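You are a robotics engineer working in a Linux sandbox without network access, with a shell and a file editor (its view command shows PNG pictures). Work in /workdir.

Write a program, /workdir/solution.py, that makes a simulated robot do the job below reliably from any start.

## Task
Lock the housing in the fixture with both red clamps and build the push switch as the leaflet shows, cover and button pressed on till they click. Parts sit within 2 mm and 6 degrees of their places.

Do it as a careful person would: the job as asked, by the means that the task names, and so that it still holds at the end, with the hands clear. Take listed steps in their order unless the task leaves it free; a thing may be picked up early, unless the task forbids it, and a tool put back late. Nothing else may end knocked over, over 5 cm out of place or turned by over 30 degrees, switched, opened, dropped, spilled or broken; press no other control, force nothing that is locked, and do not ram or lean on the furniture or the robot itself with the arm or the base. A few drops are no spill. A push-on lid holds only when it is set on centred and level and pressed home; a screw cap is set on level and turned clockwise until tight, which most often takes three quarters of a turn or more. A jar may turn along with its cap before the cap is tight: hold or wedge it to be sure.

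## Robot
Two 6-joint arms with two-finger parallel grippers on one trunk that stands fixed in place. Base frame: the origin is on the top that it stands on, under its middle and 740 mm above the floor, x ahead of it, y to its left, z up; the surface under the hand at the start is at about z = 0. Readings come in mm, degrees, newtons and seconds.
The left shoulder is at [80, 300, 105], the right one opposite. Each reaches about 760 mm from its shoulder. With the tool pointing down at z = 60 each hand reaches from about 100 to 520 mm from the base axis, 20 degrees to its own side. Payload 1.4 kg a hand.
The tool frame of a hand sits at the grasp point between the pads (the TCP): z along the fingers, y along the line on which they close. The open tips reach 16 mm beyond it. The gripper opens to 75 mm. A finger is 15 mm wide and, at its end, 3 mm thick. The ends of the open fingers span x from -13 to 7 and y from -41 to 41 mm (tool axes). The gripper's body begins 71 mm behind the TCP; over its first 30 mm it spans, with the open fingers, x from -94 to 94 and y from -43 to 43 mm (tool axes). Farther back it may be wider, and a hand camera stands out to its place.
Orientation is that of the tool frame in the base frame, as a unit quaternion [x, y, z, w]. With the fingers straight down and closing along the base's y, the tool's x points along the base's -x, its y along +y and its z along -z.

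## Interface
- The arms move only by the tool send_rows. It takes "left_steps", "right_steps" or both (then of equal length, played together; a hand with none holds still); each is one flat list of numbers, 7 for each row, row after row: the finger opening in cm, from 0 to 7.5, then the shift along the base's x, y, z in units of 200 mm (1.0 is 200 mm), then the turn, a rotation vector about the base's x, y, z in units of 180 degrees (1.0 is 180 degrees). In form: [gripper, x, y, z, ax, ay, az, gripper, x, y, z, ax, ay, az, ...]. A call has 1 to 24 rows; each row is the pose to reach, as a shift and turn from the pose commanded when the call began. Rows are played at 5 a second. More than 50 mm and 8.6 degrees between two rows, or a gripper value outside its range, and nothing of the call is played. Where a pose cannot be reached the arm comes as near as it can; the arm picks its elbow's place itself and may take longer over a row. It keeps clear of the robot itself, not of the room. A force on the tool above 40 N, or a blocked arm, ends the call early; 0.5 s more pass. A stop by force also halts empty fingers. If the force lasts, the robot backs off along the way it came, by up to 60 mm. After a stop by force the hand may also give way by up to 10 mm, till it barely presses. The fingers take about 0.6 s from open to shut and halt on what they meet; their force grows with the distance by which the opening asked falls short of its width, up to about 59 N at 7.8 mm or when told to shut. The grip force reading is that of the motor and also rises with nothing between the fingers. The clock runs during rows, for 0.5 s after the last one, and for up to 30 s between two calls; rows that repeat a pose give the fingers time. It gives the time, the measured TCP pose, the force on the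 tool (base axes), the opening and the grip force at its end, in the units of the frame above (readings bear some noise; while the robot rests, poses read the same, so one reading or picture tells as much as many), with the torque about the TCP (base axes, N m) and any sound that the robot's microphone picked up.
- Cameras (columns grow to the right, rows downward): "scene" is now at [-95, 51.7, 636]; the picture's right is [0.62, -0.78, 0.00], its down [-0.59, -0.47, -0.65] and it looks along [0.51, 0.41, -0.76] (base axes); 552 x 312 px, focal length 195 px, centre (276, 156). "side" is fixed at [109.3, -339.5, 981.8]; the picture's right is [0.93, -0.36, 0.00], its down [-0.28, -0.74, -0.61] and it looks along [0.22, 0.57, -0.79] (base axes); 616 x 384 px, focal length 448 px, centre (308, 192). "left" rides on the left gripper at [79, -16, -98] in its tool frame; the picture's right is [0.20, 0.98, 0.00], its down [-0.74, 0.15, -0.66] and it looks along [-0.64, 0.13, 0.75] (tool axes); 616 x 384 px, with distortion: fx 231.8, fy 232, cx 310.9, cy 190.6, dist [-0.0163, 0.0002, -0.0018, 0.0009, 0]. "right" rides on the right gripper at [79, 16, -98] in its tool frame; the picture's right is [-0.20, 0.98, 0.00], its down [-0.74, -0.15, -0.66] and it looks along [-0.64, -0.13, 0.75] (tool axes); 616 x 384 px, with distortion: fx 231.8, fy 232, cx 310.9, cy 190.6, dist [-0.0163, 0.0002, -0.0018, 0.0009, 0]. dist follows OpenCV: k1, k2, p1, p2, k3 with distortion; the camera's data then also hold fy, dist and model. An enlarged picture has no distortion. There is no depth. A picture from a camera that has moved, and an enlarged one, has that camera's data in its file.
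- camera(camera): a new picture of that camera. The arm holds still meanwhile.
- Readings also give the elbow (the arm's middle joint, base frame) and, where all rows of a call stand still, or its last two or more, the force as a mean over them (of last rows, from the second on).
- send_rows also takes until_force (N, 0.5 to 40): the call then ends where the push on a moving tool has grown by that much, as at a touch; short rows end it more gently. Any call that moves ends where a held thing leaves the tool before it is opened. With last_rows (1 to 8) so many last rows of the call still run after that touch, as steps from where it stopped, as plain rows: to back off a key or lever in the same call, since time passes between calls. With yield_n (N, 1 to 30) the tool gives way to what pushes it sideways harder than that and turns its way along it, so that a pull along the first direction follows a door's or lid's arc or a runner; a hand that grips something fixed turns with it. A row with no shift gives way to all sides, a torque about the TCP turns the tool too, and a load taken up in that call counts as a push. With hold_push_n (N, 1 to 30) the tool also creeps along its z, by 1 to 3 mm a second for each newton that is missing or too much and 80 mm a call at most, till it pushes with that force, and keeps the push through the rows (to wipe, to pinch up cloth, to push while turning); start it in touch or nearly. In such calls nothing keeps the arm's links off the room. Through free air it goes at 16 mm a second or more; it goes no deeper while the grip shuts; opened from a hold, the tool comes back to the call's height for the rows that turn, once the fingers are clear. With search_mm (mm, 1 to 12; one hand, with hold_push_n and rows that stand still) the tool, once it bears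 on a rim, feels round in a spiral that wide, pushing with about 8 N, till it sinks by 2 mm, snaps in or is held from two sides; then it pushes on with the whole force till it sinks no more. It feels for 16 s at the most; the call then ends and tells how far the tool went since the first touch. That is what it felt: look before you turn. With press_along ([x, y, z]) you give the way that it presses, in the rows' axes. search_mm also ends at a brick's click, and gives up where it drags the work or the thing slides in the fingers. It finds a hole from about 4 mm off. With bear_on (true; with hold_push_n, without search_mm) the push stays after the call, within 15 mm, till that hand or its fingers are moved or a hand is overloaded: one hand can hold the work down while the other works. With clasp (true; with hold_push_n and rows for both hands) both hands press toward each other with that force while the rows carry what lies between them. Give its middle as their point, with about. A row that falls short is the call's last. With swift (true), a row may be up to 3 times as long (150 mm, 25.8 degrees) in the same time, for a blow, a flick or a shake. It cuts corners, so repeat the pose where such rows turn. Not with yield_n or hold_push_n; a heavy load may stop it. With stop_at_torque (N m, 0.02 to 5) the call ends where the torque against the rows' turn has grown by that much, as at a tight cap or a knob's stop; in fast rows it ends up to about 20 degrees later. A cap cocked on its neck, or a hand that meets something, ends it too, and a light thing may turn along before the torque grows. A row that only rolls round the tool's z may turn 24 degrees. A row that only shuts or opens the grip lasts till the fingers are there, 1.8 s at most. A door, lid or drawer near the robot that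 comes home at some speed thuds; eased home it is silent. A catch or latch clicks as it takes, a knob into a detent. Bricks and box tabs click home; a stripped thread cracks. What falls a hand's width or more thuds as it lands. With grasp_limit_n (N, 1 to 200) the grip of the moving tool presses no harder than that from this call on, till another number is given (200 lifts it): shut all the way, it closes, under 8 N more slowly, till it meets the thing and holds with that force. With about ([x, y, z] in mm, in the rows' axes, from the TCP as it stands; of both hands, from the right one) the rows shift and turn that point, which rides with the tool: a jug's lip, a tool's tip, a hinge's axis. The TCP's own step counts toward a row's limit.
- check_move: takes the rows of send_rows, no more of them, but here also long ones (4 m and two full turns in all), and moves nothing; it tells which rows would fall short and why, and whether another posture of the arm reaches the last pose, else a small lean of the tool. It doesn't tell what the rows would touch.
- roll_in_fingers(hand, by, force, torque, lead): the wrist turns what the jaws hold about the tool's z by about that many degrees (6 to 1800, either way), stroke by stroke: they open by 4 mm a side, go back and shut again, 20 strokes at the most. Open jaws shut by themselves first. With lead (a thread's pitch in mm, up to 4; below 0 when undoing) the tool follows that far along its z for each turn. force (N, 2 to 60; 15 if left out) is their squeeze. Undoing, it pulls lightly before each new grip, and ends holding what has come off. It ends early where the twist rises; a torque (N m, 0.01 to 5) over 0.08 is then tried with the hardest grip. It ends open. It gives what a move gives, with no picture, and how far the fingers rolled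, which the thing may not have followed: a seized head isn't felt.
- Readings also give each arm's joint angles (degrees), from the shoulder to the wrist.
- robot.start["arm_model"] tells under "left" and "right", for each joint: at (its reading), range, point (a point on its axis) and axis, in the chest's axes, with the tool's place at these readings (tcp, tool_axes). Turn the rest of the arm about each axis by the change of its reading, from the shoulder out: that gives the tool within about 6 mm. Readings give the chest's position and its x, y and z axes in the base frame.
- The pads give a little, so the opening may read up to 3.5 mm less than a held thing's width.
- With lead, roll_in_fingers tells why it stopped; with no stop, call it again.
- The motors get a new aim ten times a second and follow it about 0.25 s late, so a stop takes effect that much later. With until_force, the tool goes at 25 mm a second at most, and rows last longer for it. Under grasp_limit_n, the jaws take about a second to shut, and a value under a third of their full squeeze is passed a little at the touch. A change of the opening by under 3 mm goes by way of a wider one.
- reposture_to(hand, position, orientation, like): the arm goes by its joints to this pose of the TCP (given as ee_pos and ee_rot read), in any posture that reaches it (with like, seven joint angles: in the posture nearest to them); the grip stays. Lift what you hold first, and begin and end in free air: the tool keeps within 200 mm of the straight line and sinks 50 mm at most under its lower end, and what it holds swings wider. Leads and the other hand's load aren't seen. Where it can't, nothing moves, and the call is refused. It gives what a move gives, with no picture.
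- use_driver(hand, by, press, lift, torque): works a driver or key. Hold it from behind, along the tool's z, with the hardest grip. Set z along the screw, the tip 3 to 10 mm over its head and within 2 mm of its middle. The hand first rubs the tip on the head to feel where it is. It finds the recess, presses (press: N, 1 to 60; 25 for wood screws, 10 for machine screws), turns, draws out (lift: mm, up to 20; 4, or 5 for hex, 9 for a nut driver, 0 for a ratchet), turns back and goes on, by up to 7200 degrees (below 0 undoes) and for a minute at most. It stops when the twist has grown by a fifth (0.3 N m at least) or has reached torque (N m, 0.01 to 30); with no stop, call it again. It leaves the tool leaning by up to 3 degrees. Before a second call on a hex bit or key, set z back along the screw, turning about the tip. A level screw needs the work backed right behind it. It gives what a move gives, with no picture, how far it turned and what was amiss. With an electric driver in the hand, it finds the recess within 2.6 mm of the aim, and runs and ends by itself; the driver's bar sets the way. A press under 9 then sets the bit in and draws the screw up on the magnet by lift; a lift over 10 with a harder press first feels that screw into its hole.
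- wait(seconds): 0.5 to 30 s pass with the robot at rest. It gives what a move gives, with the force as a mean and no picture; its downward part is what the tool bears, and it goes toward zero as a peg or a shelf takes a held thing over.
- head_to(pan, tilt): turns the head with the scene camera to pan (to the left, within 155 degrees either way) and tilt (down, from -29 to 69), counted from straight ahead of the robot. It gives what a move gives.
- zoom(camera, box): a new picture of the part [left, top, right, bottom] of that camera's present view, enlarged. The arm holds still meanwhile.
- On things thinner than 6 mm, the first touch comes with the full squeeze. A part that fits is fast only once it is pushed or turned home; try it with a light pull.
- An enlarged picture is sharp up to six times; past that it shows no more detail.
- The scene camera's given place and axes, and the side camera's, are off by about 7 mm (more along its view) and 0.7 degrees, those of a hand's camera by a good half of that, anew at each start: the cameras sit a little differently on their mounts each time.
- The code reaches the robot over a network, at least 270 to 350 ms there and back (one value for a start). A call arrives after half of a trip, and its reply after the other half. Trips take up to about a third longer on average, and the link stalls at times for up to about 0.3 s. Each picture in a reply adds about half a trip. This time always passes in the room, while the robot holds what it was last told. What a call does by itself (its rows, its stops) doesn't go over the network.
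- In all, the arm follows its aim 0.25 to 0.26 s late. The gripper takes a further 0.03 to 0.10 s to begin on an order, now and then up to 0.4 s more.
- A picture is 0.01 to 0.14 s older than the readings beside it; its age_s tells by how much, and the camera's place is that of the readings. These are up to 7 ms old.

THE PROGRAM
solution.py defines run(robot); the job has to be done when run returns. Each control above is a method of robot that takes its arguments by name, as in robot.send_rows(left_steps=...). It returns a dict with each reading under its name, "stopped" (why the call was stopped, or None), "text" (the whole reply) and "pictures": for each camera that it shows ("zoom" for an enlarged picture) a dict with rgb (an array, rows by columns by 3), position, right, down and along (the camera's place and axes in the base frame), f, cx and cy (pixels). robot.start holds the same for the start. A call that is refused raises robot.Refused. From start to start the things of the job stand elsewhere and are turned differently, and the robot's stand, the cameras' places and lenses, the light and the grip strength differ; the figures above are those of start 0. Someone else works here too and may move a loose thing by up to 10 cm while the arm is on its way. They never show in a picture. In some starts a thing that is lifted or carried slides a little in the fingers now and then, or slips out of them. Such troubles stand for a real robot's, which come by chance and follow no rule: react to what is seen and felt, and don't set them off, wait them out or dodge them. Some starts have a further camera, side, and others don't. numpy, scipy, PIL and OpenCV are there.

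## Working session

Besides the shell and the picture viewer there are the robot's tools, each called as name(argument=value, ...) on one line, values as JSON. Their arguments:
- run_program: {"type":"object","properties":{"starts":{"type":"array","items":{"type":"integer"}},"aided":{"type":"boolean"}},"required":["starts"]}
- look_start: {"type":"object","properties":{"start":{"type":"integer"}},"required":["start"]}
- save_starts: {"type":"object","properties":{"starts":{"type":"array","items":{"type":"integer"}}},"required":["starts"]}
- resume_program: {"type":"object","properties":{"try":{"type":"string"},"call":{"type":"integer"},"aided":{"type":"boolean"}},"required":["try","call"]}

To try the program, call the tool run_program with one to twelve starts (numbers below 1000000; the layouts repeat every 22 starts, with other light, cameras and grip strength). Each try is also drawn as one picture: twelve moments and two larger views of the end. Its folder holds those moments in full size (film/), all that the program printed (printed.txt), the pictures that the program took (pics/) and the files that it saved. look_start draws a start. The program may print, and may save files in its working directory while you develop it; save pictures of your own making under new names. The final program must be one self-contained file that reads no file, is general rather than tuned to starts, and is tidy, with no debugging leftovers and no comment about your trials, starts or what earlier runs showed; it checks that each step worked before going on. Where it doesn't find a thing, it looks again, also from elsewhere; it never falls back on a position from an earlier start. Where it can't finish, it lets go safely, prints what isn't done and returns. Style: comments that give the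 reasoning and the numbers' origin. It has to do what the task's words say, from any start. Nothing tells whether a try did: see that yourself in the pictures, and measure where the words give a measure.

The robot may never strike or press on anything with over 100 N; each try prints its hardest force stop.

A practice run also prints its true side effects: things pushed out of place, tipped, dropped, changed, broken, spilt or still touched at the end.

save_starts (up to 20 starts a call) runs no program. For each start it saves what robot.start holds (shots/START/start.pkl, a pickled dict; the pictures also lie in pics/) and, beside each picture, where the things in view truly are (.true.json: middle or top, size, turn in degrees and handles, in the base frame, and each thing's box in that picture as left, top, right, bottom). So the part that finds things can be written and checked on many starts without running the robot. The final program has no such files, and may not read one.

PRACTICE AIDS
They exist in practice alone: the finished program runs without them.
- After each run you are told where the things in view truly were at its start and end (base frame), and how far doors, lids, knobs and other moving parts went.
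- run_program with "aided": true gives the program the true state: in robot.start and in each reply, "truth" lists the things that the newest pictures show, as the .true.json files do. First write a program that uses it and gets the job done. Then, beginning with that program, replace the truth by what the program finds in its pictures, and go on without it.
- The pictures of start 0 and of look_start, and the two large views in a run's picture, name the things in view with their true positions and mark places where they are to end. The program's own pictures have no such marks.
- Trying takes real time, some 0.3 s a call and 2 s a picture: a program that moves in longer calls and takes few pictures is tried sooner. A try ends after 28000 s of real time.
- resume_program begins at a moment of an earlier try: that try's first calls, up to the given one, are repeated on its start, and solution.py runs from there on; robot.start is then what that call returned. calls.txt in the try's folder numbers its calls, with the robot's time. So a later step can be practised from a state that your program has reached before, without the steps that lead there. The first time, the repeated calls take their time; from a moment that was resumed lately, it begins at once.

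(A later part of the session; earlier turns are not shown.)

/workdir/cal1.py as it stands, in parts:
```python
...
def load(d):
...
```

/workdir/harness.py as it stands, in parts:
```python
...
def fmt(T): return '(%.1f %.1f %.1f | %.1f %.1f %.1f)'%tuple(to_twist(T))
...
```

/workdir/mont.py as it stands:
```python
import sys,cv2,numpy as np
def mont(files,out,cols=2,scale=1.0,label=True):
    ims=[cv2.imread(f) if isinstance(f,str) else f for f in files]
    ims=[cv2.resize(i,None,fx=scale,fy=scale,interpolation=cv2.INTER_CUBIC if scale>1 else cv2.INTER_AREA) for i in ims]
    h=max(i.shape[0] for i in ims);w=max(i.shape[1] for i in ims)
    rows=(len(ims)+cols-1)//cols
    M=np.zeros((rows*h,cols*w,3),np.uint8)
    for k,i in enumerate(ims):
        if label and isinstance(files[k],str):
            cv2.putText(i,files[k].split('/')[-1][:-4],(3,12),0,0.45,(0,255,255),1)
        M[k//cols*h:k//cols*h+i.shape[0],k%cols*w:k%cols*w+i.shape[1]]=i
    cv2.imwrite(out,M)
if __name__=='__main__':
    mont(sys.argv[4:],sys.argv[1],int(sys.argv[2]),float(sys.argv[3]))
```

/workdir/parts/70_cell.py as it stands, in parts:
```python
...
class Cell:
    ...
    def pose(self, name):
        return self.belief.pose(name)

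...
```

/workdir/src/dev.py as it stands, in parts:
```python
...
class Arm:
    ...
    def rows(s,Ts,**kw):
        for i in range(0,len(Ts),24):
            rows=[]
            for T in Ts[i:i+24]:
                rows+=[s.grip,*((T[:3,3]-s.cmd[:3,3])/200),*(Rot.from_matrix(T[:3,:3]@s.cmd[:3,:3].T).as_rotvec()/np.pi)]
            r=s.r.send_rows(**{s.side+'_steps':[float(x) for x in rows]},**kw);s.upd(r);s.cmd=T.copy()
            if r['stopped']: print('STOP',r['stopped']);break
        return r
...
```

```bash
cd /workdir; cat > tr.sh <<'EOF'
#!/bin/bash
# tr.sh RUN [from] [to] [grep -v pattern]
sed 's/np.float64//g;s/np.float32//g;s/array//g;s/  */ /g' /workdir/runs/$1*/trace.txt | awk -v a=${2:-0} -v b=${3:-9999} '{n=$0; sub(/^\[ */,"",n); n=n+0; if($0 !~ /^\[/ || (n>=a && n<=b)) print}' | grep -Ev "${4:-ZZZZ}" | cut -c1-${W:-190}
EOF
chmod +x tr.sh; ./tr.sh 030_start0 0 130
```

```text
[ 1] route left [ -0. -44. 22. -22. 0. 0.] 1 0.7s
[ 2] route left [ 55. -44. 22. -22. 0. 0.] 1 0.0s
[ 4] route right [ 0. -44. 22. -22. 0. 0.] 1 0.9s
[ 5] route right [-55. -44. 22. -22. 0. 0.] 1 0.0s
[ 17] furniture fixture [((0.59), (0.77), '(392.4 192.1 11.5 | 0.2 -2.1 -135.4)')]
[ 17] furniture leaflet [((0.9), (0.92), '(542.4 -39.8 0.7 | -0.3 -0.4 -136.0)'), ((0.37), (0.55), '(695.3 -643.1 -0.7 | 0.1 0.0 -134.8)'), ((0.26), (0.36), '(120.4 -435.8 -0.2 | -0.4 -0.1 1
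[ 17] hints housing [(0, ([ 195., -363.])), ((1.33), ([492., 564.])), ((0.92), ([213., 285.])), ((0.67), ([ 73., 217.])), ((0.77), ([ 447., -210.]))]
[ 17] hints contact unit [((1.21), ([508., 186.])), ((1.15), ([235., 498.])), ((0.95), ([382., 660.])), (0, ([217., 165.])), (0, ([178., 243.]))]
[ 17] hints orange terminal [((1.65), ([598., 324.])), (0, ([205., 54.])), (0, ([685., 318.]))]
[ 17] hints green terminal [((1.63), ([214., -30.])), (0, ([505., 198.])), (0, ([520., 219.]))]
[ 17] hints second cord grip [((1.29), ([219., 170.])), ((1.0), ([ 19., -53.])), ((0.9), ([413., 543.])), ((1.16), ([422., 114.])), (0, ([530., 577.]))]
[ 17] hints lamp [((1.61), ([683., 316.])), (0, ([595., 334.])), (0, ([606., 330.])), (0, ([604., 312.])), (0, ([570., 224.]))]
[ 17] hints cover [((1.61), ([208., 276.])), (0, ([726., 757.])), ((1.05), ([ 442., -210.])), ((0.88), ([ 199., -363.])), ((1.17), ([492., 559.]))]
[ 17] hints button [((1.71), ([211., 57.])), (0, ([631., 336.])), (0, ([508., 183.])), (0, ([610., 309.])), (0, ([373., 660.]))]
[ 17] FIND housing
[ 19] route left [-13. -15. 10. -16. -2. 86.] 1 0.1s
[ 21] fit fixture sup 0.59 mer 0.58 L1677 f232 off (0.6 -0.2 10.4 | 1.9 -0.9 -0.4) sig 37.6 5.2 1.0s
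[ 21] fit left clamp sup 0.61 mer 0.61 L204 f232 off (0.1 0.1 -0.2 | -0.0 0.0 1.4) sig 0.9 3.0 0.2s
[ 21] fit right clamp sup 0.72 mer 0.72 L291 f232 off (0.2 0.0 -0.3 | 0.0 0.3 0.2) sig 0.8 3.0 0.2s
[ 21] fit leaflet sup 0.77 mer 0.76 L410 f232 off (-2.7 6.6 0.4 | 0.0 0.0 -0.9) sig 7.5 4.5 0.3s
[ 21] route left [ 1. 22. -16. -11. -1. 52.] 1 0.1s
[ 23] fit fixture sup 0.67 mer 0.66 L1635 f285 off (-0.8 -3.9 -3.6 | 0.4 0.0 0.0) sig 7.4 1.3 0.7s
[ 23] fit left clamp sup 0.67 mer 0.66 L392 f285 off (-0.1 -0.1 -0.1 | 0.1 0.0 -0.8) sig 0.7 1.7 0.3s
[ 23] fit right clamp sup 0.00 mer 0.00 L0 f285 off (0.0 0.0 0.0 | 0.0 0.0 0.0) sig 0.8 0.8 0.1s
[ 23] route left [-25. 13. -5. -13. -0. -3.] 1 0.0s
[ 25] fit fixture sup 0.64 mer 0.63 L4200 f354 off (1.9 -1.2 -1.3 | 0.0 -0.3 -0.1) sig 4.7 1.1 0.7s
[ 25] fit left clamp sup 0.59 mer 0.59 L491 f354 off (0.1 0.1 -0.2 | -0.0 0.1 -0.0) sig 0.6 0.6 0.1s
[ 25] fit right clamp sup 0.72 mer 0.71 L630 f354 off (-0.2 -0.1 -0.2 | 0.1 0.1 -0.2) sig 0.6 0.7 0.1s
[ 25] route left [-22. 17. -10. -12. 0. -54.] 1 0.0s
[ 27] fit fixture sup 0.73 mer 0.72 L3250 f264 off (-0.7 -0.8 -0.5 | -0.3 0.2 -0.1) sig 3.9 1.0 0.7s
[ 27] fit left clamp sup 0.66 mer 0.66 L469 f264 off (-0.1 -0.1 -0.2 | 0.2 0.1 -0.3) sig 0.6 0.5 0.1s
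[ 27] fit right clamp sup 0.55 mer 0.55 L413 f264 off (-0.0 -0.0 -0.1 | 0.0 -0.0 -0.0) sig 0.6 0.4 0.1s
[ 27] route left [ 25. 33. -16. -37. 2. -84.] 1 0.1s
[ 29] inspect housing [480. 575. 7.] 1 ((0.76), (0.89), (0.38), '(473.8 576.6 -0.1 | -1.2 -0.1 172.6)')
[ 29] FOUND housing (471.5 576.8 -0.0 | -0.0 -0.0 172.6)
[ 29] FIND contact unit
[ 29] route left [-21. 44. -37. -12. 0. -84.] 2 0.1s
[ 31] inspect contact unit [478. 201. 9.] 1 ((0.56), (0.68), (0.23), '(482.9 198.5 -4.5 | -0.8 0.2 -150.2)')
[ 31] inspect contact unit [565. 132. 9.] 1 None
[ 31] inspect contact unit [478. 204. 17.] 5 ((0.32), (0.67), (0.03), '(472.7 193.8 12.6 | -111.2 -29.6 -109.5)')
[ 31] inspect contact unit [559. 132. 17.] 5 None
[ 31] FOUND contact unit (483.1 198.9 -0.1 | -0.0 0.0 -150.2)
[ 31] FIND orange terminal
[ 31] route left [ -4. 42. -32. -30. 2. -84.] 1 0.0s
[ 33] inspect orange terminal [587. 337. 12.] 1 ((0.89), (0.9), (0.83), '(592.6 336.1 2.4 | -0.5 -0.4 163.0)')
[ 33] inspect orange terminal [602. 325. 12.] 1 ((0.89), (0.9), (0.62), '(592.6 336.1 2.4 | -0.5 -0.4 163.0)')
[ 33] FOUND orange terminal (591.1 335.6 0.1 | -0.0 -0.0 163.0)
[ 33] FIND green terminal
[ 33] route left [-73. 19. 0. -24. 1. -82.] 2 0.2s
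[ 35] inspect green terminal [197. -20. 12.] 1 ((0.79), (0.85), (1.64), '(206.8 -21.3 -1.3 | -0.1 -0.5 -57.6)')
[ 35] FOUND green terminal (206.3 -20.7 -0.0 | -0.0 -0.0 -57.6)
[ 35] FIND first cord grip
[ 35] route left [-50. 3. 22. -15. -2. -79.] 1 0.0s
[ 37] inspect first cord grip [200. 182. 12.] 1 ((0.72), (0.77), (1.48), '(205.7 179.1 -0.8 | 0.1 0.5 135.3)')
[ 37] inspect first cord grip [247. 155. 12.] 1 ((0.27), (0.47), (0.13), '(240.5 156.3 0.3 | -0.0 -0.0 44.4)')
[ 37] FOUND first cord grip (206.0 179.3 -0.0 | 0.0 0.0 135.4)
[ 37] FIND second cord grip
[ 37] route left [-34. 29. -13. -21. 1. -83.] 3 0.2s
[ 39] inspect second cord grip [402. 123. 12.] 1 ((0.67), (0.79), (0.0), '(408.0 125.5 -0.2 | 0.2 0.1 -7.3)')
[ 39] inspect second cord grip [375. 128. 12.] 1 ((0.27), (0.5), (0.17), '(381.2 131.5 1.0 | 0.0 0.0 44.7)')
[ 39] FOUND second cord grip (408.1 125.1 -0.0 | 0.0 0.0 -7.3)
[ 39] FIND lamp
[ 39] route left [ -4. 44. -31. -48. 3. -85.] 1 0.1s
[ 41] inspect lamp [678. 329. 24.] 1 ((0.59), (0.86), (1.45), '(675.6 329.8 -3.2 | -0.1 -0.0 2.1)')
[ 41] FOUND lamp (676.3 330.2 -0.1 | 0.0 -0.0 2.0)
[ 41] FIND cover
[ 41] route left [-23. -9. 34. -15. -2. -76.] 3 0.3s
[ 43] inspect cover [187. 281. 10.] 1 ((0.89), (0.93), (0.28), '(198.2 298.2 -2.5 | -0.4 -0.1 -114.5)')
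[ 43] FOUND cover (199.2 298.1 -0.0 | -0.0 0.0 -114.4)
[ 43] FIND button
[ 43] route left [-68. 3. 21. -29. 1. -80.] 2 0.1s
[ 45] inspect button [197. 69. 8.] 1 ((0.8), (0.94), (1.74), '(194.8 66.6 -3.3 | -0.5 0.5 5.4)')
[ 45] FOUND button (195.9 67.2 -0.1 | -0.0 0.0 5.4)
[ 45] ADVANCE housing clock 122.0
[ 45] choice housing 1.8 ('left', '(2.0 -0.0 23.7 | -179.3 0.0 15.7)', (75.0))
[ 45] route left [ 33. 56. -52. -13. -7. -40.] 2 0.4s
[ 48] fit housing sup 0.67 mer 0.66 L3385 f390 off (-2.6 -0.5 2.4 | -0.7 0.0 -0.1) sig 4.4 1.1 0.6s
[ 49] settle (-8.5 1.1 -3.7 | -0.7 -0.1 0.5) -> (0.3 2.3 4.2 | 0.1 0.3 0.1) in 1
[ 51] fit housing sup 0.69 mer 0.68 L3209 f361 off (1.7 -1.9 -0.1 | -0.0 0.1 0.2) sig 2.1 0.6 1.2s
[ 54] settle (-1.1 4.9 -3.3 | -0.6 -0.7 0.1) -> (0.3 -2.0 1.7 | 0.8 -0.4 -0.3) in 3
[ 55] fit housing sup 0.65 mer 0.65 L3605 f374 off (0.1 -0.3 0.4 | -0.1 0.0 0.1) sig 1.2 0.4 0.9s
[ 56] settle (0.3 -1.8 1.1 | 0.7 -0.4 -0.3) -> (-0.4 -1.2 1.2 | 0.5 -0.7 -0.3) in 1
[ 59] fit housing sup 0.63 mer 0.63 L3278 f363 off (-0.1 -0.1 0.0 | -0.2 0.0 0.3) sig 1.6 2.7 0.8s
[ 59] ADVANCE housing clock 149.7
[ 59] deliver housing 0.6121171353467831 inf
[ 59] route left [-14. 13. 1. -19. 8. 58.] 3 0.4s
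[ 62] fit fixture sup 0.81 mer 0.81 L1324 f314 off (0.4 -0.5 1.6 | 0.2 0.3 -0.1) sig 3.9 1.0 1.2s
[ 62] fit housing sup 0.67 mer 0.67 L2834 f314 off (-0.1 0.0 -0.0 | 0.1 0.1 -0.0) sig 0.8 1.6 0.8s
[ 64] settle (3.5 -0.6 13.0 | 1.4 -0.9 0.0) -> (-0.0 -0.2 0.2 | -0.1 0.1 0.3) in 2
[ 65] fit fixture sup 0.78 mer 0.78 L1624 f316 off (0.2 -0.4 0.3 | 0.0 -0.0 0.0) sig 1.7 0.5 1.4s
[ 65] fit housing sup 0.63 mer 0.62 L2851 f316 off (0.1 -0.1 0.1 | -0.2 -0.1 0.1) sig 0.8 1.6 0.7s
[ 65] settle (0.2 0.5 0.3 | -0.0 0.1 0.3) -> (0.2 0.5 0.3 | -0.0 0.1 0.3) in 0
[ 65] entry (-0.5 1.0 4.5 | 0.9 0.6 0.3)
[ 66] down (0.3 -0.4 58.2 | -0.2 -0.1 -0.1) [3.2, -0.7, 10.7] []
[ 67] fit fixture sup 0.66 mer 0.66 L1763 f303 off (-0.2 -0.3 -0.6 | -0.0 -0.1 -0.1) sig 1.1 0.4 1.3s
[ 67] fit housing sup 0.66 mer 0.66 L2550 f303 off (-0.1 -0.2 -0.0 | -0.3 0.1 0.1) sig 0.8 1.6 0.7s
[ 67] seen (0.4 -0.1 59.2 | -0.5 0.1 0.1)
[ 71] fit fixture sup 0.75 mer 0.75 L1910 f329 off (0.9 1.0 0.4 | -0.0 -0.3 -0.1) sig 1.9 0.5 1.2s
[ 71] fit housing sup 0.69 mer 0.67 L2814 f329 off (0.6 -0.7 -2.9 | 0.0 0.6 0.2) sig 2.1 1.2 1.3s
[ 71] seat housing (0.4 -0.4 -2.9 | -0.1 0.5 0.2)
[ 71] ADVANCE housing clock 179.8
[ 71] route left [-19. 22. -10. -12. 0. -26.] 1 0.1s
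[ 73] fit fixture sup 0.65 mer 0.65 L3783 f270 off (0.3 -2.0 0.9 | -0.4 -0.1 0.1) sig 3.7 0.9 1.1s
[ 73] fit housing sup 0.67 mer 0.66 L2273 f270 off (0.1 -0.3 0.2 | 0.4 -0.3 0.0) sig 0.5 0.5 0.2s
[ 74] settle (-0.8 -0.8 1.4 | -0.1 -0.7 -0.2) -> (-0.0 0.1 0.5 | -0.1 -0.6 -0.3) in 1
[ 75] fit fixture sup 0.65 mer 0.65 L3860 f275 off (0.5 0.3 -0.0 | -0.1 0.0 -0.1) sig 0.7 0.3 1.4s
[ 75] fit housing sup 0.64 mer 0.64 L2317 f275 off (0.2 -0.1 0.1 | 0.2 -0.1 -0.0) sig 0.4 0.3 0.2s
[ 76] settle (-0.3 -0.4 16.3 | -0.1 -0.7 -0.3) -> (1.2 0.3 0.0 | 0.0 0.2 0.1) in 1
[ 78] push 6 (0.9 -0.4 95.2 | -127.2 127.2 0.7) [5.8, -2.1, 12.2] []
[ 79] push 12 (1.1 -0.8 94.7 | -126.9 127.0 2.4) [4.8, -2.5, 17.1] []
[ 84] fit fixture sup 0.69 mer 0.69 L3822 f276 off (-0.9 0.0 1.0 | 0.1 0.1 0.0) sig 2.6 0.7 1.7s
[ 84] fit housing sup 0.68 mer 0.68 L2280 f276 off (-0.1 -0.1 -0.0 | 0.1 -0.3 -0.1) sig 3.1 4.4 0.9s
[ 84] seat housing (0.3 -0.7 -2.7 | 0.4 -0.0 0.1)
[ 84] ADVANCE housing clock 204.4
[ 84] route left [-19. 22. -10. -12. -0. -26.] 1 0.0s
[ 86] fit fixture sup 0.67 mer 0.66 L3701 f273 off (0.6 -0.2 -0.9 | -0.1 -0.1 -0.0) sig 1.0 0.3 1.1s
[ 86] fit housing sup 0.67 mer 0.67 L2311 f273 off (-0.0 0.0 0.0 | 0.0 0.0 -0.0) sig 0.5 0.4 0.1s
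[ 86] settle (0.8 0.5 1.2 | 0.0 -0.1 -0.1) -> (0.8 0.5 1.2 | 0.0 -0.1 -0.1) in 0
[ 87] fit fixture sup 0.66 mer 0.66 L3831 f276 off (0.0 -0.0 -0.1 | -0.0 -0.0 -0.0) sig 0.3 0.2 0.2s
[ 87] fit housing sup 0.67 mer 0.67 L2336 f276 off (-0.0 -0.0 -0.0 | 0.0 0.0 0.0) sig 0.3 0.3 0.2s
[ 88] settle (0.7 0.4 16.1 | -0.0 -0.2 -0.1) -> (0.6 0.6 -0.3 | -0.1 -0.1 -0.2) in 1
[ 90] push 6 (0.8 -0.1 95.2 | -126.9 126.9 1.3) [5.5, -2.7, 13.2] []
[ 91] push 12 (1.0 -0.5 94.7 | -126.5 126.6 3.3) [4.2, -2.7, 19.1] []
[ 96] fit fixture sup 0.68 mer 0.68 L3788 f272 off (-0.0 -0.1 1.2 | 0.1 0.1 -0.1) sig 2.6 0.7 1.0s
[ 96] fit housing sup 0.67 mer 0.67 L2263 f272 off (0.0 -0.0 -0.0 | -0.1 -0.1 0.0) sig 3.1 4.4 0.9s
[ 96] seat housing (0.3 -0.7 -2.7 | 0.4 -0.0 0.1)
[ 96] ADVANCE housing clock 224.2
[ 96] choice housing 7.6 ('left', '(0.0 0.0 22.9 | 180.0 -0.0 0.0)', (63.0))
[ 96] route left [-10. 18. -3. -16. -0. 55.] 1 0.1s
[ 98] fit housing sup 0.69 mer 0.68 L3374 f392 off (-0.0 -0.3 0.7 | -0.5 0.7 -0.0) sig 3.4 1.0 1.4s
[ 99] settle (-1.2 -0.0 1.0 | -0.5 -0.5 -0.1) -> (-0.0 -0.9 0.9 | -0.5 -0.5 0.1) in 1
[100] fit housing sup 0.69 mer 0.69 L3525 f408 off (-0.4 -0.0 -0.1 | -0.0 0.0 0.0) sig 0.5 0.3 0.3s
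[100] settle (-0.1 -0.7 0.9 | -0.5 -0.5 0.2) -> (-0.1 -0.7 0.9 | -0.5 -0.5 0.2) in 0
[102] fit housing sup 0.61 mer 0.60 L3421 f354 off (0.2 -0.7 0.1 | -0.1 0.2 0.0) sig 1.5 0.5 1.3s
[103] settle (1.0 1.1 -0.4 | -0.0 -0.4 -0.0) -> (0.4 0.3 -0.6 | 0.2 -0.5 0.0) in 1
[104] fit housing sup 0.63 mer 0.62 L3272 f363 off (0.4 -0.5 -0.0 | 0.0 -0.1 -0.1) sig 0.5 0.3 0.3s
[104] settle (0.9 1.0 -0.3 | 0.2 -0.4 0.1) -> (0.9 1.0 -0.3 | 0.2 -0.4 0.1) in 0
[107] fit housing sup 0.67 mer 0.67 L3489 f351 off (0.5 0.1 -0.8 | 0.5 -0.4 -0.2) sig 1.5 2.7 1.3s
[107] ADVANCE housing clock 245.5
[107] deliver housing 0.5971458823855429 inf
[107] route left [-10. 19. -5. -14. 1. 55.] 1 0.0s
[109] fit fixture sup 0.80 mer 0.79 L1385 f300 off (0.3 0.6 0.6 | -0.2 -0.3 -0.0) sig 2.0 0.6 1.4s
[109] fit housing sup 0.67 mer 0.67 L2986 f300 off (-0.0 -0.1 -0.1 | 0.0 0.1 0.0) sig 0.8 1.6 0.8s
[111] settle (-2.3 -1.9 14.3 | 1.0 -0.2 -0.1) -> (-0.0 -0.9 -1.8 | 0.3 0.5 -0.4) in 2
[112] fit fixture sup 0.84 mer 0.83 L1629 f290 off (0.1 0.2 0.5 | 0.4 0.0 0.0) sig 1.6 0.5 1.4s
[112] fit housing sup 0.64 mer 0.64 L2889 f290 off (0.0 -0.1 0.2 | -0.2 0.0 0.0) sig 0.8 1.6 0.7s
[116] settle (0.2 -0.5 -1.6 | 0.7 0.5 -0.4) -> (-0.5 0.1 -0.1 | 0.1 0.5 -0.4) in 4
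[117] fit fixture sup 0.84 mer 0.83 L1609 f292 off (0.2 0.2 0.5 | 0.2 0.0 -0.0) sig 1.0 0.4 1.4s
[117] fit housing sup 0.64 mer 0.64 L2910 f292 off (0.0 -0.1 0.1 | -0.1 0.1 0.0) sig 0.8 1.6 0.7s
[117] settle (-0.3 0.3 0.7 | 0.3 0.6 -0.4) -> (-0.3 0.3 0.7 | 0.3 0.6 -0.4) in 0
[117] entry (-0.3 0.7 4.9 | 0.5 1.1 -0.4)
[118] down (-0.2 -0.6 57.9 | -0.5 0.3 -0.2) [1.0, -1.0, 6.5] []
[119] fit fixture sup 0.82 mer 0.80 L1657 f279 off (0.3 0.2 -1.5 | 0.1 -0.1 0.0) sig 1.1 0.4 1.1s
[119] fit housing sup 0.64 mer 0.64 L2628 f279 off (-0.1 -0.1 -0.0 | -0.2 0.2 0.1) sig 0.8 1.6 0.6s
[119] seen (-0.5 -0.4 59.3 | -0.7 0.6 -0.2)
[123] fit fixture sup 0.76 mer 0.75 L1800 f302 off (0.8 0.0 1.2 | 0.0 -0.1 -0.2) sig 1.8 0.5 1.4s
[123] fit housing sup 0.70 mer 0.69 L2633 f302 off (-0.3 -0.2 -2.7 | -0.1 0.4 -0.3) sig 2.1 1.2 1.5s
[123] seat housing (-0.2 -0.1 -2.7 | -0.1 0.4 -0.2)
[123] ADVANCE housing clock 275.6
[123] route left [-19. 22. -10. -12. 0. -26.] 1 0.1s
[125] fit fixture sup 0.64 mer 0.64 L3748 f268 off (0.2 -1.3 0.6 | -0.4 -0.0 0.1) sig 3.6 0.9 1.0s
[125] fit housing sup 0.67 mer 0.66 L2253 f268 off (-0.0 -0.2 0.1 | 0.5 -0.3 -0.0) sig 0.5 0.5 0.2s
[126] settle (0.5 -0.0 2.5 | -0.1 -0.5 -0.4) -> (0.8 -0.5 -0.3 | -0.1 -0.4 -0.1) in 1
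[127] fit fixture sup 0.64 mer 0.63 L3752 f271 off (-0.3 0.6 -0.3 | -0.0 0.1 0.1) sig 0.9 0.3 1.9s
[127] fit housing sup 0.66 mer 0.65 L2302 f271 off (-0.1 0.0 0.0 | 0.2 -0.2 -0.0) sig 0.4 0.3 0.2s
[128] settle (0.0 -0.4 14.7 | -0.1 -0.6 -0.0) -> (0.2 -0.2 -0.7 | 0.1 -0.1 0.1) in 1
[130] push 6 (-0.1 -0.1 95.1 | -126.8 127.3 1.2) [5.4, -2.2, 13.6] []
```

```bash
cd /workdir && rm -f v/a.png; cp runs/030_start0/fits/084.jpg v/a.jpg; grep -h "housing" runs/020_start9/trace.txt | grep -v "fit " | head; grep -h "fit housing" runs/020_start9/trace.txt | head -8 | cut -c1-150; ./tr.sh 030_start13 17 400 "route|settle|   fit (left|right|fixture)" | head -90
```

```text
[ 80]    fit housing sup 0.58 mer 0.55 L2157 f421 off (-0.2 -0.5 -4.0 | -0.1 -1.1 -0.2) sig 3.5 1.0 1.3s
[ 83]    fit housing sup 0.55 mer 0.54 L2481 f420 off (-0.0 0.7 -0.3 | 0.1 0.4 -0.0) sig 1.9 0.6 1.4s
[ 85]    fit housing sup 0.53 mer 0.52 L2629 f411 off (0.1 -0.3 -0.0 | 0.4 -0.4 -0.1) sig 1.4 0.5 1.5s
[ 89]    fit housing sup 0.55 mer 0.54 L3310 f452 off (0.1 -0.4 -0.7 | 0.0 0.1 -0.0) sig 1.8 0.5 1.5s
[104]    fit housing sup 0.59 mer 0.58 L2150 f444 off (-1.2 -0.6 -3.2 | -0.4 0.8 0.2) sig 3.6 1.0 1.0s
[107]    fit housing sup 0.52 mer 0.51 L2440 f444 off (0.3 0.6 0.1 | -0.5 -0.0 -0.1) sig 1.6 0.5 1.1s
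[113]    fit housing sup 0.56 mer 0.56 L2328 f444 off (0.4 -0.9 0.0 | -0.3 0.1 -0.0) sig 1.4 0.5 1.0s
[115]    fit housing sup 0.56 mer 0.55 L2383 f444 off (-0.4 -0.3 -0.1 | -0.2 0.1 0.0) sig 0.7 0.3 0.3s
[ 17] furniture fixture [((0.63), (0.74), '(392.1 211.9 -2.9 | 0.7 -0.7 -134.8)')]
[ 17] furniture leaflet [((0.46), (0.79), '(596.9 -20.7 -4.4 | -0.5 -0.4 -136.5)'), ((0.31), (0.39), '(446.1 -496.2 -0.7 | 0.0 0.1 -135.2)'), ((0.59), (0.68), '(-130.5 -459.4 1.4 | 0.0 0.1 1
[ 17] hints housing [((0.85), ([280., -94.])), ((0.88), ([424., -99.])), (0, ([ 73., -216.])), ((0.6), ([185., 279.])), ((0.56), ([203., 401.]))]
[ 17] hints contact unit [((1.02), ([523., 485.])), ((0.73), ([334., 62.])), (0, ([259., 50.])), (0, ([289., 314.])), (0, ([ 235., -112.]))]
[ 17] hints orange terminal [((1.66), ([631., 446.])), (0, ([229., 80.])), (0, ([658., 263.])), (0, ([682., 182.]))]
[ 17] hints green terminal [((1.72), ([448., 74.])), ((1.05), ([463., 74.])), (0, ([520., 236.]))]
[ 17] hints second cord grip [((1.56), ([262., 45.])), ((1.33), ([345., 66.])), ((0.77), ([536., 486.])), (0, ([725., 774.])), (0, ([250., 331.]))]
[ 17] hints lamp [((1.73), ([658., 266.])), (0, ([649., 446.])), (0, ([637., 455.])), (0, ([511., 480.])), (0, ([640., 437.]))]
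[ 17] hints cover [((1.74), ([ 275., -103.])), ((0.93), ([284., 113.])), ((0.99), ([ 442., -126.])), ((0.77), ([725., 158.])), ((0.78), ([649., 126.]))]
[ 17] hints button [((1.67), ([238., 80.])), (0, ([613., 440.])), (0, ([622., 455.])), (0, ([673., 461.])), (0, ([526., 485.]))]
[ 17] FIND housing
[ 21] fit fixture sup 0.65 mer 0.62 L1943 f278 off (10.7 -19.5 -13.7 | -5.4 -3.0 1.4) sig 37.6 5.2 0.8s
[ 21] fit left clamp sup 0.58 mer 0.58 L231 f278 off (0.3 0.2 -0.2 | -0.0 -0.0 2.0) sig 1.0 3.0 0.4s
[ 21] fit right clamp sup 0.68 mer 0.68 L335 f278 off (-0.4 -0.1 -0.2 | 0.1 0.1 0.1) sig 0.9 3.0 0.3s
[ 21] fit leaflet sup 0.00 mer 0.00 L0 f278 off (0.0 0.0 0.0 | 0.0 0.0 0.0) sig 14.8 4.8 0.2s
[ 23] fit fixture sup 0.60 mer 0.60 L1696 f287 off (-0.6 3.3 7.5 | 0.7 0.6 0.2) sig 8.3 1.4 0.7s
[ 23] fit left clamp sup 0.57 mer 0.56 L420 f287 off (-0.0 0.0 -0.2 | 0.0 0.1 -2.0) sig 0.7 1.6 0.2s
[ 23] fit right clamp sup 0.00 mer 0.00 L0 f287 off (0.0 0.0 0.0 | 0.0 0.0 0.0) sig 0.7 0.7 0.1s
[ 25] fit fixture sup 0.59 mer 0.58 L4047 f347 off (1.3 -0.7 -1.2 | 0.1 -0.9 0.0) sig 4.7 1.0 1.1s
[ 25] fit left clamp sup 0.54 mer 0.54 L486 f347 off (0.1 0.1 -0.1 | 0.0 0.0 0.2) sig 0.6 0.6 0.1s
[ 25] fit right clamp sup 0.68 mer 0.68 L631 f347 off (-0.1 0.0 -0.4 | 0.1 0.2 -0.2) sig 0.6 0.7 0.1s
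[ 27] fit fixture sup 0.70 mer 0.70 L3298 f263 off (1.7 0.8 0.8 | -0.2 -0.3 -0.0) sig 4.0 1.0 0.7s
[ 27] fit left clamp sup 0.59 mer 0.58 L484 f263 off (-0.1 -0.2 -0.3 | 0.2 0.1 -0.2) sig 0.6 0.5 0.1s
[ 27] fit right clamp sup 0.50 mer 0.50 L426 f263 off (0.0 -0.0 -0.1 | 0.0 -0.0 0.1) sig 0.6 0.4 0.1s
[ 29] inspect housing [318. -83. 7.] 1 ((0.15), (0.58), (0.01), '(294.0 -103.7 3.5 | 1.0 0.4 53.6)')
[ 29] inspect housing [ 444. -142. 7.] 1 None
[ 29] inspect housing [318. -74. 41.] 5 ((0.41), (0.79), (0.03), '(292.1 -107.8 21.2 | -157.8 -82.7 -1.0)')
[ 29] inspect housing [ 453. -124. 41.] 5 ((0.53), (0.62), (0.01), '(442.6 -93.3 20.0 | 69.7 -163.6 -3.0)')
[ 29] FOUND housing (292.2 -108.6 22.0 | -158.0 -82.9 -0.8)
[ 29] FIND contact unit
[ 31] inspect contact unit [535. 458. 9.] 1 ((0.63), (0.73), (0.18), '(537.2 459.9 -1.5 | -0.7 -0.9 78.2)')
[ 31] inspect contact unit [559. 458. 9.] 1 ((0.22), (0.47), (0.18), '(549.6 454.3 -1.7 | 0.4 0.2 167.8)')
[ 31] FOUND contact unit (534.7 460.4 -0.0 | -0.0 -0.0 78.2)
[ 31] FIND orange terminal
[ 33] inspect orange terminal [647. 441. 12.] 1 ((0.81), (0.92), (0.69), '(652.5 436.9 -0.1 | -0.0 -0.1 54.5)')
[ 33] FOUND orange terminal (652.4 437.0 -0.0 | -0.0 -0.0 54.5)
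[ 33] FIND green terminal
[ 35] inspect green terminal [470. 51. 12.] 1 ((0.81), (0.88), (0.5), '(463.3 63.0 -1.2 | -0.2 -0.5 -175.4)')
[ 35] FOUND green terminal (463.2 63.7 -0.0 | -0.0 -0.0 -175.3)
[ 35] FIND first cord grip
[ 37] inspect first cord grip [274. 42. 12.] 1 ((0.69), (0.8), (1.48), '(274.1 42.8 0.7 | -0.2 0.1 66.1)')
[ 37] inspect first cord grip [292. 93. 12.] 1 None
[ 37] FOUND first cord grip (274.2 43.2 0.0 | -0.0 0.0 66.1)
[ 37] FIND second cord grip
[ 37] explore [200. 520. 0.] 0.7359250697129267
[ 39] hints second cord grip [(0, ([273., 339.])), (0, ([300., 334.])), ((0.71), ([109., 390.])), (0, ([273., 642.])), (0, ([332., 692.]))]
[ 39] hints lamp [(0, ([296., 667.])), (0, ([340., 712.]))]
[ 39] hints cover [((0.99), ([282., 287.])), (0, ([336., 782.])), (0, ([ 84., 390.]))]
[ 39] hints button [(0, ([108., 347.])), (0, ([207., 569.])), (0, ([327., 695.])), (0, ([228., 590.])), (0, ([153., 515.]))]
[ 39] explore [580. 320. 0.] 0.6315512606549313
[ 41] hints second cord grip [(0, ([500., 175.])), ((0.82), ([374., 254.])), ((0.8), ([360., 240.])), (0, ([619., 136.])), (0, ([511., 231.]))]
[ 41] hints lamp []
[ 41] hints cover []
[ 41] hints button [(0, ([674., 258.])), (0, ([659., 180.])), (0, ([524., 237.])), (0, ([698., 237.])), (0, ([614., 135.]))]
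[ 41] explore [ 40. 460. 0.] 0.5976596058045494
[ 44] hints second cord grip [((1.0), ([275., 337.])), (0, ([ 57., 384.])), (0, ([156., 513.])), (0, ([131., 486.])), (0, ([142., 499.]))]
[ 44] hints lamp [(0, ([252., 344.]))]
[ 44] hints cover [(0, ([302., 326.])), (0, ([ 64., 389.]))]
[ 44] hints button [(0, ([107., 350.])), (0, ([161., 329.])), (0, ([113., 473.])), (0, ([ 74., 434.])), (0, ([104., 368.]))]
[ 46] inspect second cord grip [264. 336. 12.] 1 ((0.16), (0.51), (0.02), '(269.4 339.7 0.1 | 0.1 0.0 164.3)')
[ 46] inspect second cord grip [264. 315. 12.] 1 ((0.37), (0.48), (0.2), '(266.3 315.1 3.2 | 0.4 0.9 79.5)')
[ 46] inspect second cord grip [267. 336. 9.] 3 ((0.32), (0.59), (0.05), '(285.6 329.4 2.0 | 69.9 -78.2 -75.4)')
[ 46] inspect second cord grip [264. 311. 9.] 3 ((0.35), (0.54), (0.01), '(270.0 324.9 8.4 | 77.0 63.8 -77.2)')
[ 46] explore [-20. 300. 0.] 0.5541724308028015
[ 52] fit fixture sup 0.62 mer 0.60 L2408 f232 off (4.6 -26.3 18.7 | -3.0 2.0 -0.2) sig 45.2 5.3 1.1s
[ 52] fit left clamp sup 0.54 mer 0.53 L278 f232 off (0.2 -0.5 -0.5 | 0.3 0.0 0.2) sig 0.7 0.5 0.1s
[ 52] fit right clamp sup 0.53 mer 0.51 L320 f232 off (0.1 -0.5 -0.5 | 0.3 0.3 -0.2) sig 0.7 0.4 0.1s
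[ 52] fit leaflet sup 0.00 mer 0.00 L0 f232 off (0.0 0.0 0.0 | 0.0 0.0 0.0) sig 12.9 4.8 0.2s
[ 54] fit fixture sup 0.67 mer 0.66 L4336 f305 off (3.0 -1.2 -5.7 | 0.0 -0.2 0.1) sig 6.4 1.0 0.9s
[ 54] fit left clamp sup 0.60 mer 0.60 L503 f305 off (-0.0 0.1 0.1 | 0.0 0.0 0.1) sig 0.5 0.4 0.1s
[ 54] fit right clamp sup 0.59 mer 0.58 L862 f305 off (0.2 -0.1 0.1 | 0.3 -0.0 0.1) sig 0.5 0.4 0.1s
[ 57] fit fixture sup 0.68 mer 0.67 L3463 f262 off (-0.6 -4.0 -1.0 | -0.0 0.5 0.2) sig 5.9 1.3 1.0s
[ 57] fit left clamp sup 0.67 mer 0.66 L384 f262 off (0.0 -0.2 0.1 | 0.1 0.0 0.0) sig 0.6 0.4 0.1s
[ 57] fit right clamp sup 0.72 mer 0.71 L349 f262 off (0.0 0.2 -0.2 | -0.2 0.1 0.1) sig 0.5 0.3 0.1s
[ 59] fit fixture sup 0.57 mer 0.57 L2589 f314 off (0.2 1.8 -0.4 | 0.5 0.3 -0.1) sig 4.1 0.9 0.9s
[ 59] fit left clamp sup 0.65 mer 0.65 L345 f314 off (-0.0 -0.2 0.0 | 0.0 0.1 0.0) sig 0.5 0.4 0.1s
[ 59] fit right clamp sup 0.56 mer 0.56 L751 f314 off (-0.0 0.1 -0.0 | -0.2 0.1 0.1) sig 0.5 0.3 0.1s
[ 61] TEXT send_rows None the right forearm leant on something, up to 24 N
[ 62] hints second cord grip [(0, ([242., 294.])), (0, ([242., 247.])), (0, ([ 35., 234.])), (0, ([ -8., 348.])), (0, ([-39., 317.]))]
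[ 62] hints lamp []
[ 62] hints cover []
[ 62] hints button [(0, ([ 38., 223.])), (0, ([ 56., 217.])), (0, ([ 38., 394.])), (0, ([-34., 337.]))]
[ 62] explore [520. 360. 0.] 0.38529128624270637
[ 63] TEXT send_rows None the right forearm leant on something, up to 24 N
[ 66] hints second cord grip [((0.8), ([287., 212.])), ((0.93), ([314., 323.])), ((0.86), ([289., 235.])), ((0.85), ([307., 302.])), (0, ([325., 201.]))]
[ 66] hints lamp [(0, ([386., 282.])), (0, ([343., 242.])), (0, ([642., 438.])), (0, ([616., 424.])), (0, ([368., 264.]))]
[ 66] hints cover [((1.23), ([634., 100.])), ((1.11), ([292., 240.]))]
[ 66] hints button [(0, ([632., 424.])), (0, ([587., 100.])), (0, ([689., 415.])), (0, ([626., 139.])), (0, ([641., 154.]))]
[ 68] inspect second cord grip [290. 326. 12.] 1 None
[ 68] inspect second cord grip [303. 299. 12.] 1 ((0.3), (0.41), (0.01), '(299.8 305.8 0.9 | 0.4 0.1 168.6)')
```

View /workdir/v/a.jpg

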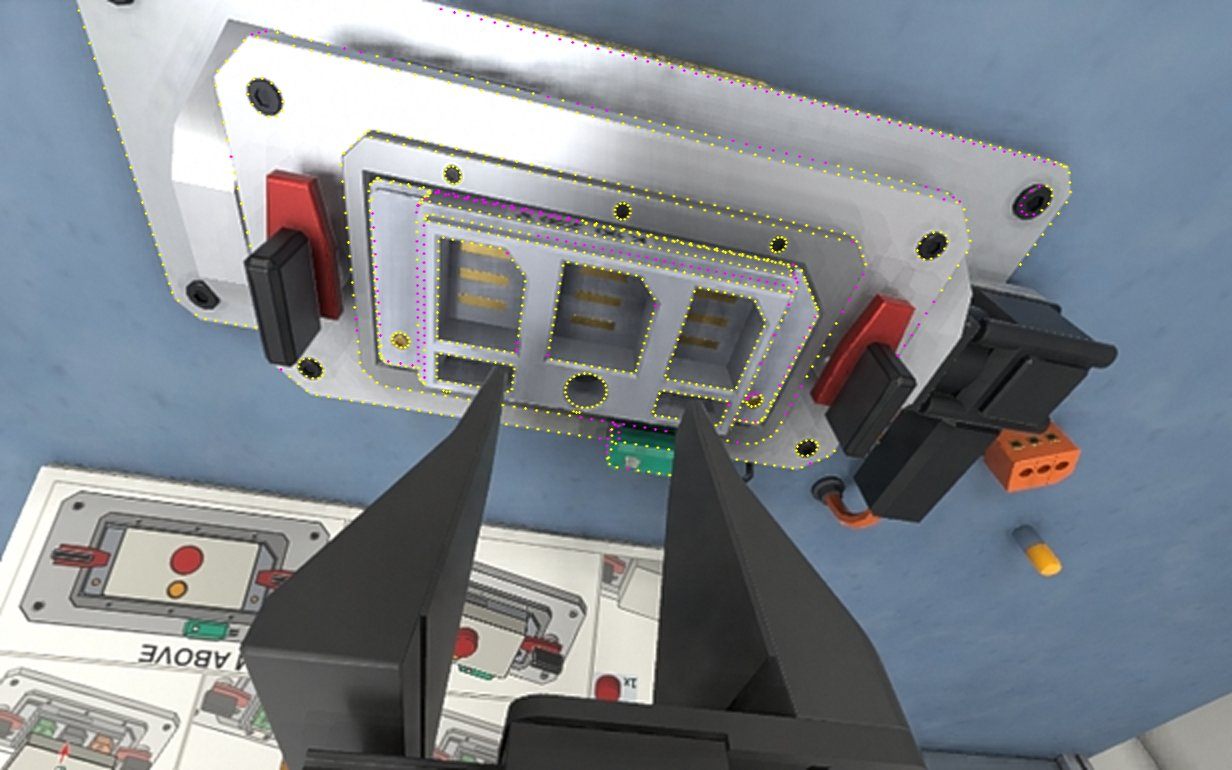

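```bash
cd /workdir && ./tr.sh 030_start13 58 66 "fit|hints"; ls runs/030_start13/pics | head -30; cat > t8.py <<'EOF'
from harness import *
J=pickle.load(open(sorted(glob.glob('runs/030_start13/cp_*.pkl'))[0],'rb'))
for s in SIDES: print(s,J.belief.value[s],np.sqrt(np.diag(J.belief.P)[J.belief.rows[s]]))
for n in sorted(J.known): print(n,fmt(J.pose(n)))
EOF
python3 t8.py
```

```text
[ 59] route right [ 94. 14. 29. -93. 3. -87.] 2 1.9s
[ 61] TEXT send_rows None the right forearm leant on something, up to 24 N
[ 62] explore [520. 360. 0.] 0.38529128624270637
[ 62] route right [-57. -43. 22. -21. -1. 2.] 3 3.7s
[ 63] TEXT send_rows None the right forearm leant on something, up to 24 N
[ 64] route left [ 3. 17. -5. -32. 1. -86.] 1 0.1s
[ 66] route left [ -4. 14. 9. -13. -2. -81.] 1 0.0s
000_left.json
000_left.png
000_right.json
000_right.png
000_scene.json
000_scene.png
000_side.json
000_side.png
010_scene.json
010_scene.png
011_zoom.json
011_zoom.png
012_zoom.json
012_zoom.png
013_zoom.json
013_zoom.png
014_zoom.json
014_zoom.png
015_zoom.json
015_zoom.png
016_zoom.json
016_zoom.png
017_zoom.json
017_zoom.png
018_zoom.json
018_zoom.png
019_zoom.json
019_zoom.png
022_zoom.json
022_zoom.png
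left [-1.61 -0.78  0.84 -4.51 -0.48 -1.15  0.03 -0.1  -0.37 -0.19] [0.34 0.76 1.1  0.32 0.22 0.47 0.04 0.19 0.34 0.49]
right [-2.01  1.16 -0.2   1.01 -1.28  1.61 -0.01  0.05  0.01 -0.03] [0.28 0.9  1.32 0.71 0.37 0.48 0.06 0.21 0.45 0.5 ]
button (239.1 72.1 -0.2 | 0.0 -0.0 -4.0)
contact unit (539.8 448.0 -0.0 | -0.0 -0.0 76.8)
cover (274.3 273.0 0.1 | 0.1 -0.1 -102.1)
first cord grip (266.4 37.8 0.0 | -0.0 0.0 64.9)
fixture (400.5 198.7 0.1 | -0.1 0.1 -136.4)
green terminal (455.5 53.5 -0.0 | -0.0 -0.0 -176.6)
housing (281.1 -113.7 21.9 | -158.8 -80.8 -0.9)
lamp (676.7 238.4 -0.1 | 0.0 -0.0 -0.8)
leaflet (-137.6 -472.3 -0.0 | 0.0 0.0 135.1)
left clamp (460.5 256.0 -0.4 | 0.0 0.1 -136.2)
orange terminal (656.2 421.0 0.0 | -0.0 -0.0 53.2)
right clamp (340.4 141.5 -0.2 | -0.0 0.1 -136.3)
second cord grip (345.9 48.7 0.0 | 0.0 0.0 48.4)
```

View /workdir/runs/030_start13/film.png

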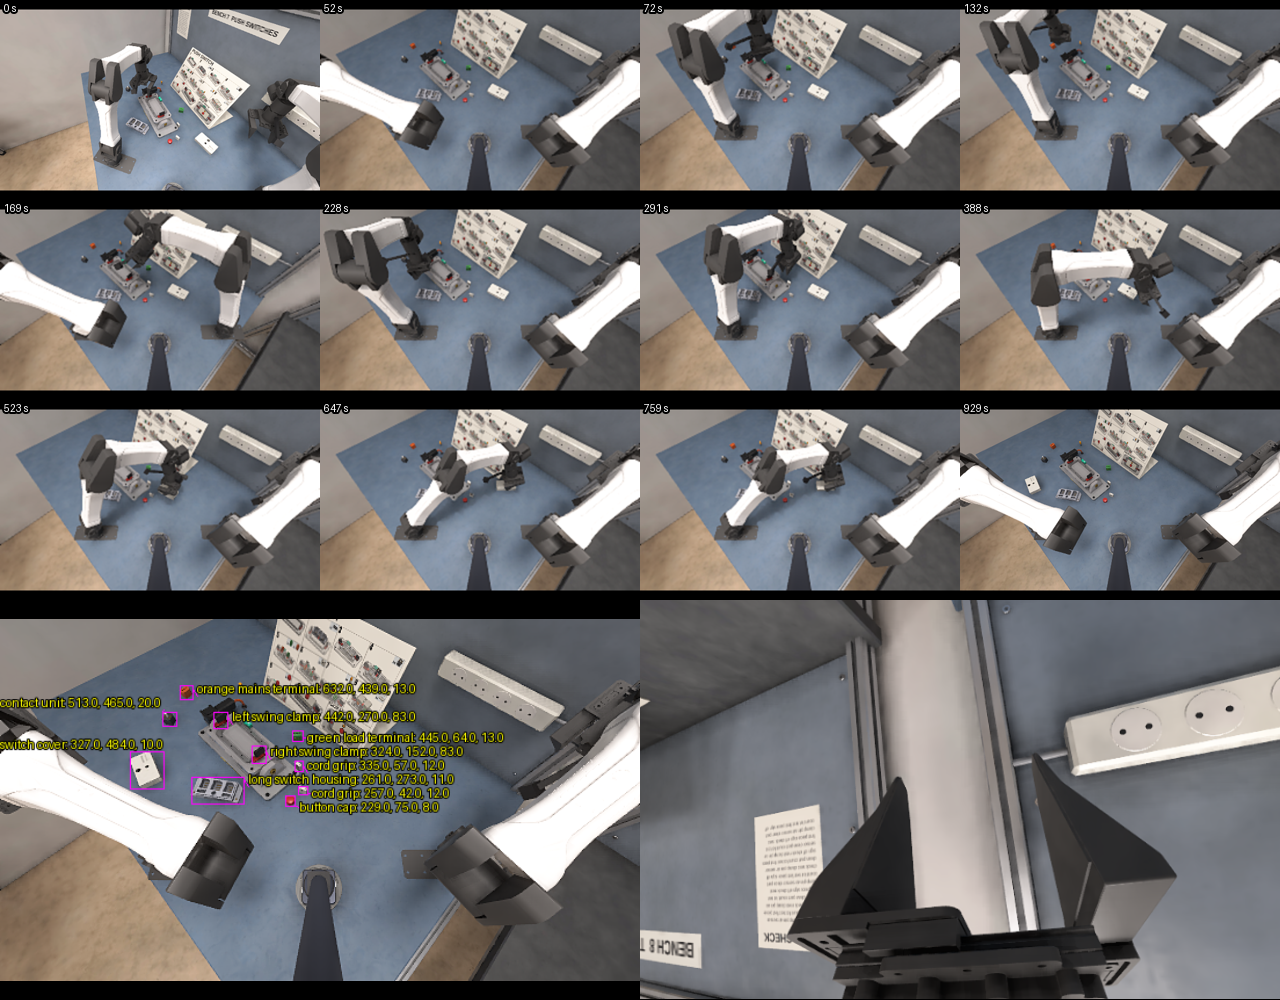

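```bash
cd /workdir && cat > solution.py <<'EOF'
def run(robot):
    r=robot.wait(seconds=1);print(r['text'])
    robot.head_to(pan=0,tilt=69);robot.camera(camera='scene');robot.camera(camera='side')
    robot.head_to(pan=-70,tilt=45);robot.camera(camera='scene')
    robot.head_to(pan=-130,tilt=45);robot.camera(camera='scene')
EOF
```

```text
(no output)
```

resume_program(try="030_start13", call=62)

```text
start 13: the program ran to its end; ended at 210 s after 8 calls; force stops 0; side effects: none; picture: runs/031_start13/film.png
truly, at the start (base frame, mm): long switch housing middle [261.0, 273.0, 11.0], turned 79.0 degrees; orange mains terminal middle [632.0, 439.0, 13.0], turned 55.0 degrees; green load terminal middle [445.0, 64.0, 13.0], turned -176.0 degrees; contact unit middle [513.0, 465.0, 20.0], turned 78.0 degrees; cord grip middle [335.0, 57.0, 12.0], turned 49.0 degrees; cord grip middle [257.0, 42.0, 12.0], turned -114.0 degrees; pilot lamp middle [652.0, 258.0, 16.0], turned -75.0 degrees; switch cover middle [276.0, -102.0, 10.0], turned -123.0 degrees; button cap middle [229.0, 75.0, 8.0], turned 125.0 degrees; left swing clamp middle [442.0, 270.0, 83.0], turned to 0.0 degrees (shut 90.0, open 0.0); right swing clamp middle [324.0, 152.0, 83.0], turned to 0.0 degrees (shut 90.0, open 0.0); leaflet middle [582.0, -25.0, 133.0], turned -134.0 degrees
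truly, at the end (base frame, mm): long switch housing middle [261.0, 273.0, 11.0], turned 79.0 degrees; orange mains terminal middle [632.0, 439.0, 13.0], turned 55.0 degrees; green load terminal middle [445.0, 64.0, 13.0], turned -176.0 degrees; contact unit middle [513.0, 465.0, 20.0], turned 78.0 degrees; cord grip middle [335.0, 57.0, 12.0], turned 49.0 degrees; cord grip middle [257.0, 42.0, 12.0], turned -114.0 degrees; pilot lamp middle [652.0, 258.0, 16.0], turned -75.0 degrees; switch cover middle [276.0, -102.0, 10.0], turned -123.0 degrees; button cap middle [229.0, 75.0, 8.0], turned 125.0 degrees; right swing clamp middle [324.0, 152.0, 83.0], turned to 0.0 degrees (shut 90.0, open 0.0); left swing clamp middle [442.0, 270.0, 83.0], turned to 0.0 degrees (shut 90.0, open 0.0)
truly, parts that move: left swing clamp turns from 90 (shut) to 0 (open) degrees: 0 at the start, 0 to 0 on the way, 0 at the end; right swing clamp turns from 90 (shut) to 0 (open) degrees: 0 at the start, 0 to 0 on the way, 0 at the end
clock: 202.0
left_ee_pos: [166.7, 443.0, 246.3]
left_ee_rot: [-0.409, 0.824, 0.175, 0.352]
left_wrist_force: [14.4, -10.0, -0.9]
left_mean force: [15.2, -10.5, -0.87]
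left_torque: [0.03, 0.06, 0.04]
left_opening: 30.3
left_gripper_force: 0.0
left_joint angles: [-53.6, -44.9, 0.0, 111.6, 67.0, 89.5, -0.5]
left_elbow: [-40.5, 162.7, 292.0]
right_ee_pos: [8.1, 192.7, 115.7]
right_ee_rot: [-0.022, 0.883, 0.469, -0.025]
right_wrist_force: [18.1, -6.3, 4.3]
right_mean force: [17.43, -6.97, 4.58]
right_torque: [0.22, -0.11, -0.04]
right_opening: 29.9
right_gripper_force: 0.0
right_joint angles: [89.5, 11.4, 0.0, 119.4, -6.6, 85.9, 88.8]
right_elbow: [61.0, -228.8, 363.4]
the right forearm leant on something, up to 24 N
chest position: [0.1, -0.1, 105.0]
chest axes: [[1.0, 0.0, 0.0], [0.0, 1.0, 0.0], [0.0, 0.0, 1.0]]
head pan, tilt: [-0.1, 62.1]
```

```bash
cd /workdir && ls runs/031_start13/pics | grep png | tail -5; rm -f v/a.png; python3 mont.py v/a.png 2 1.2 $(ls runs/031_start13/pics/*.png | tail -4)
```

```text
080_right.png
083_scene.png
084_side.png
086_scene.png
088_scene.png
```

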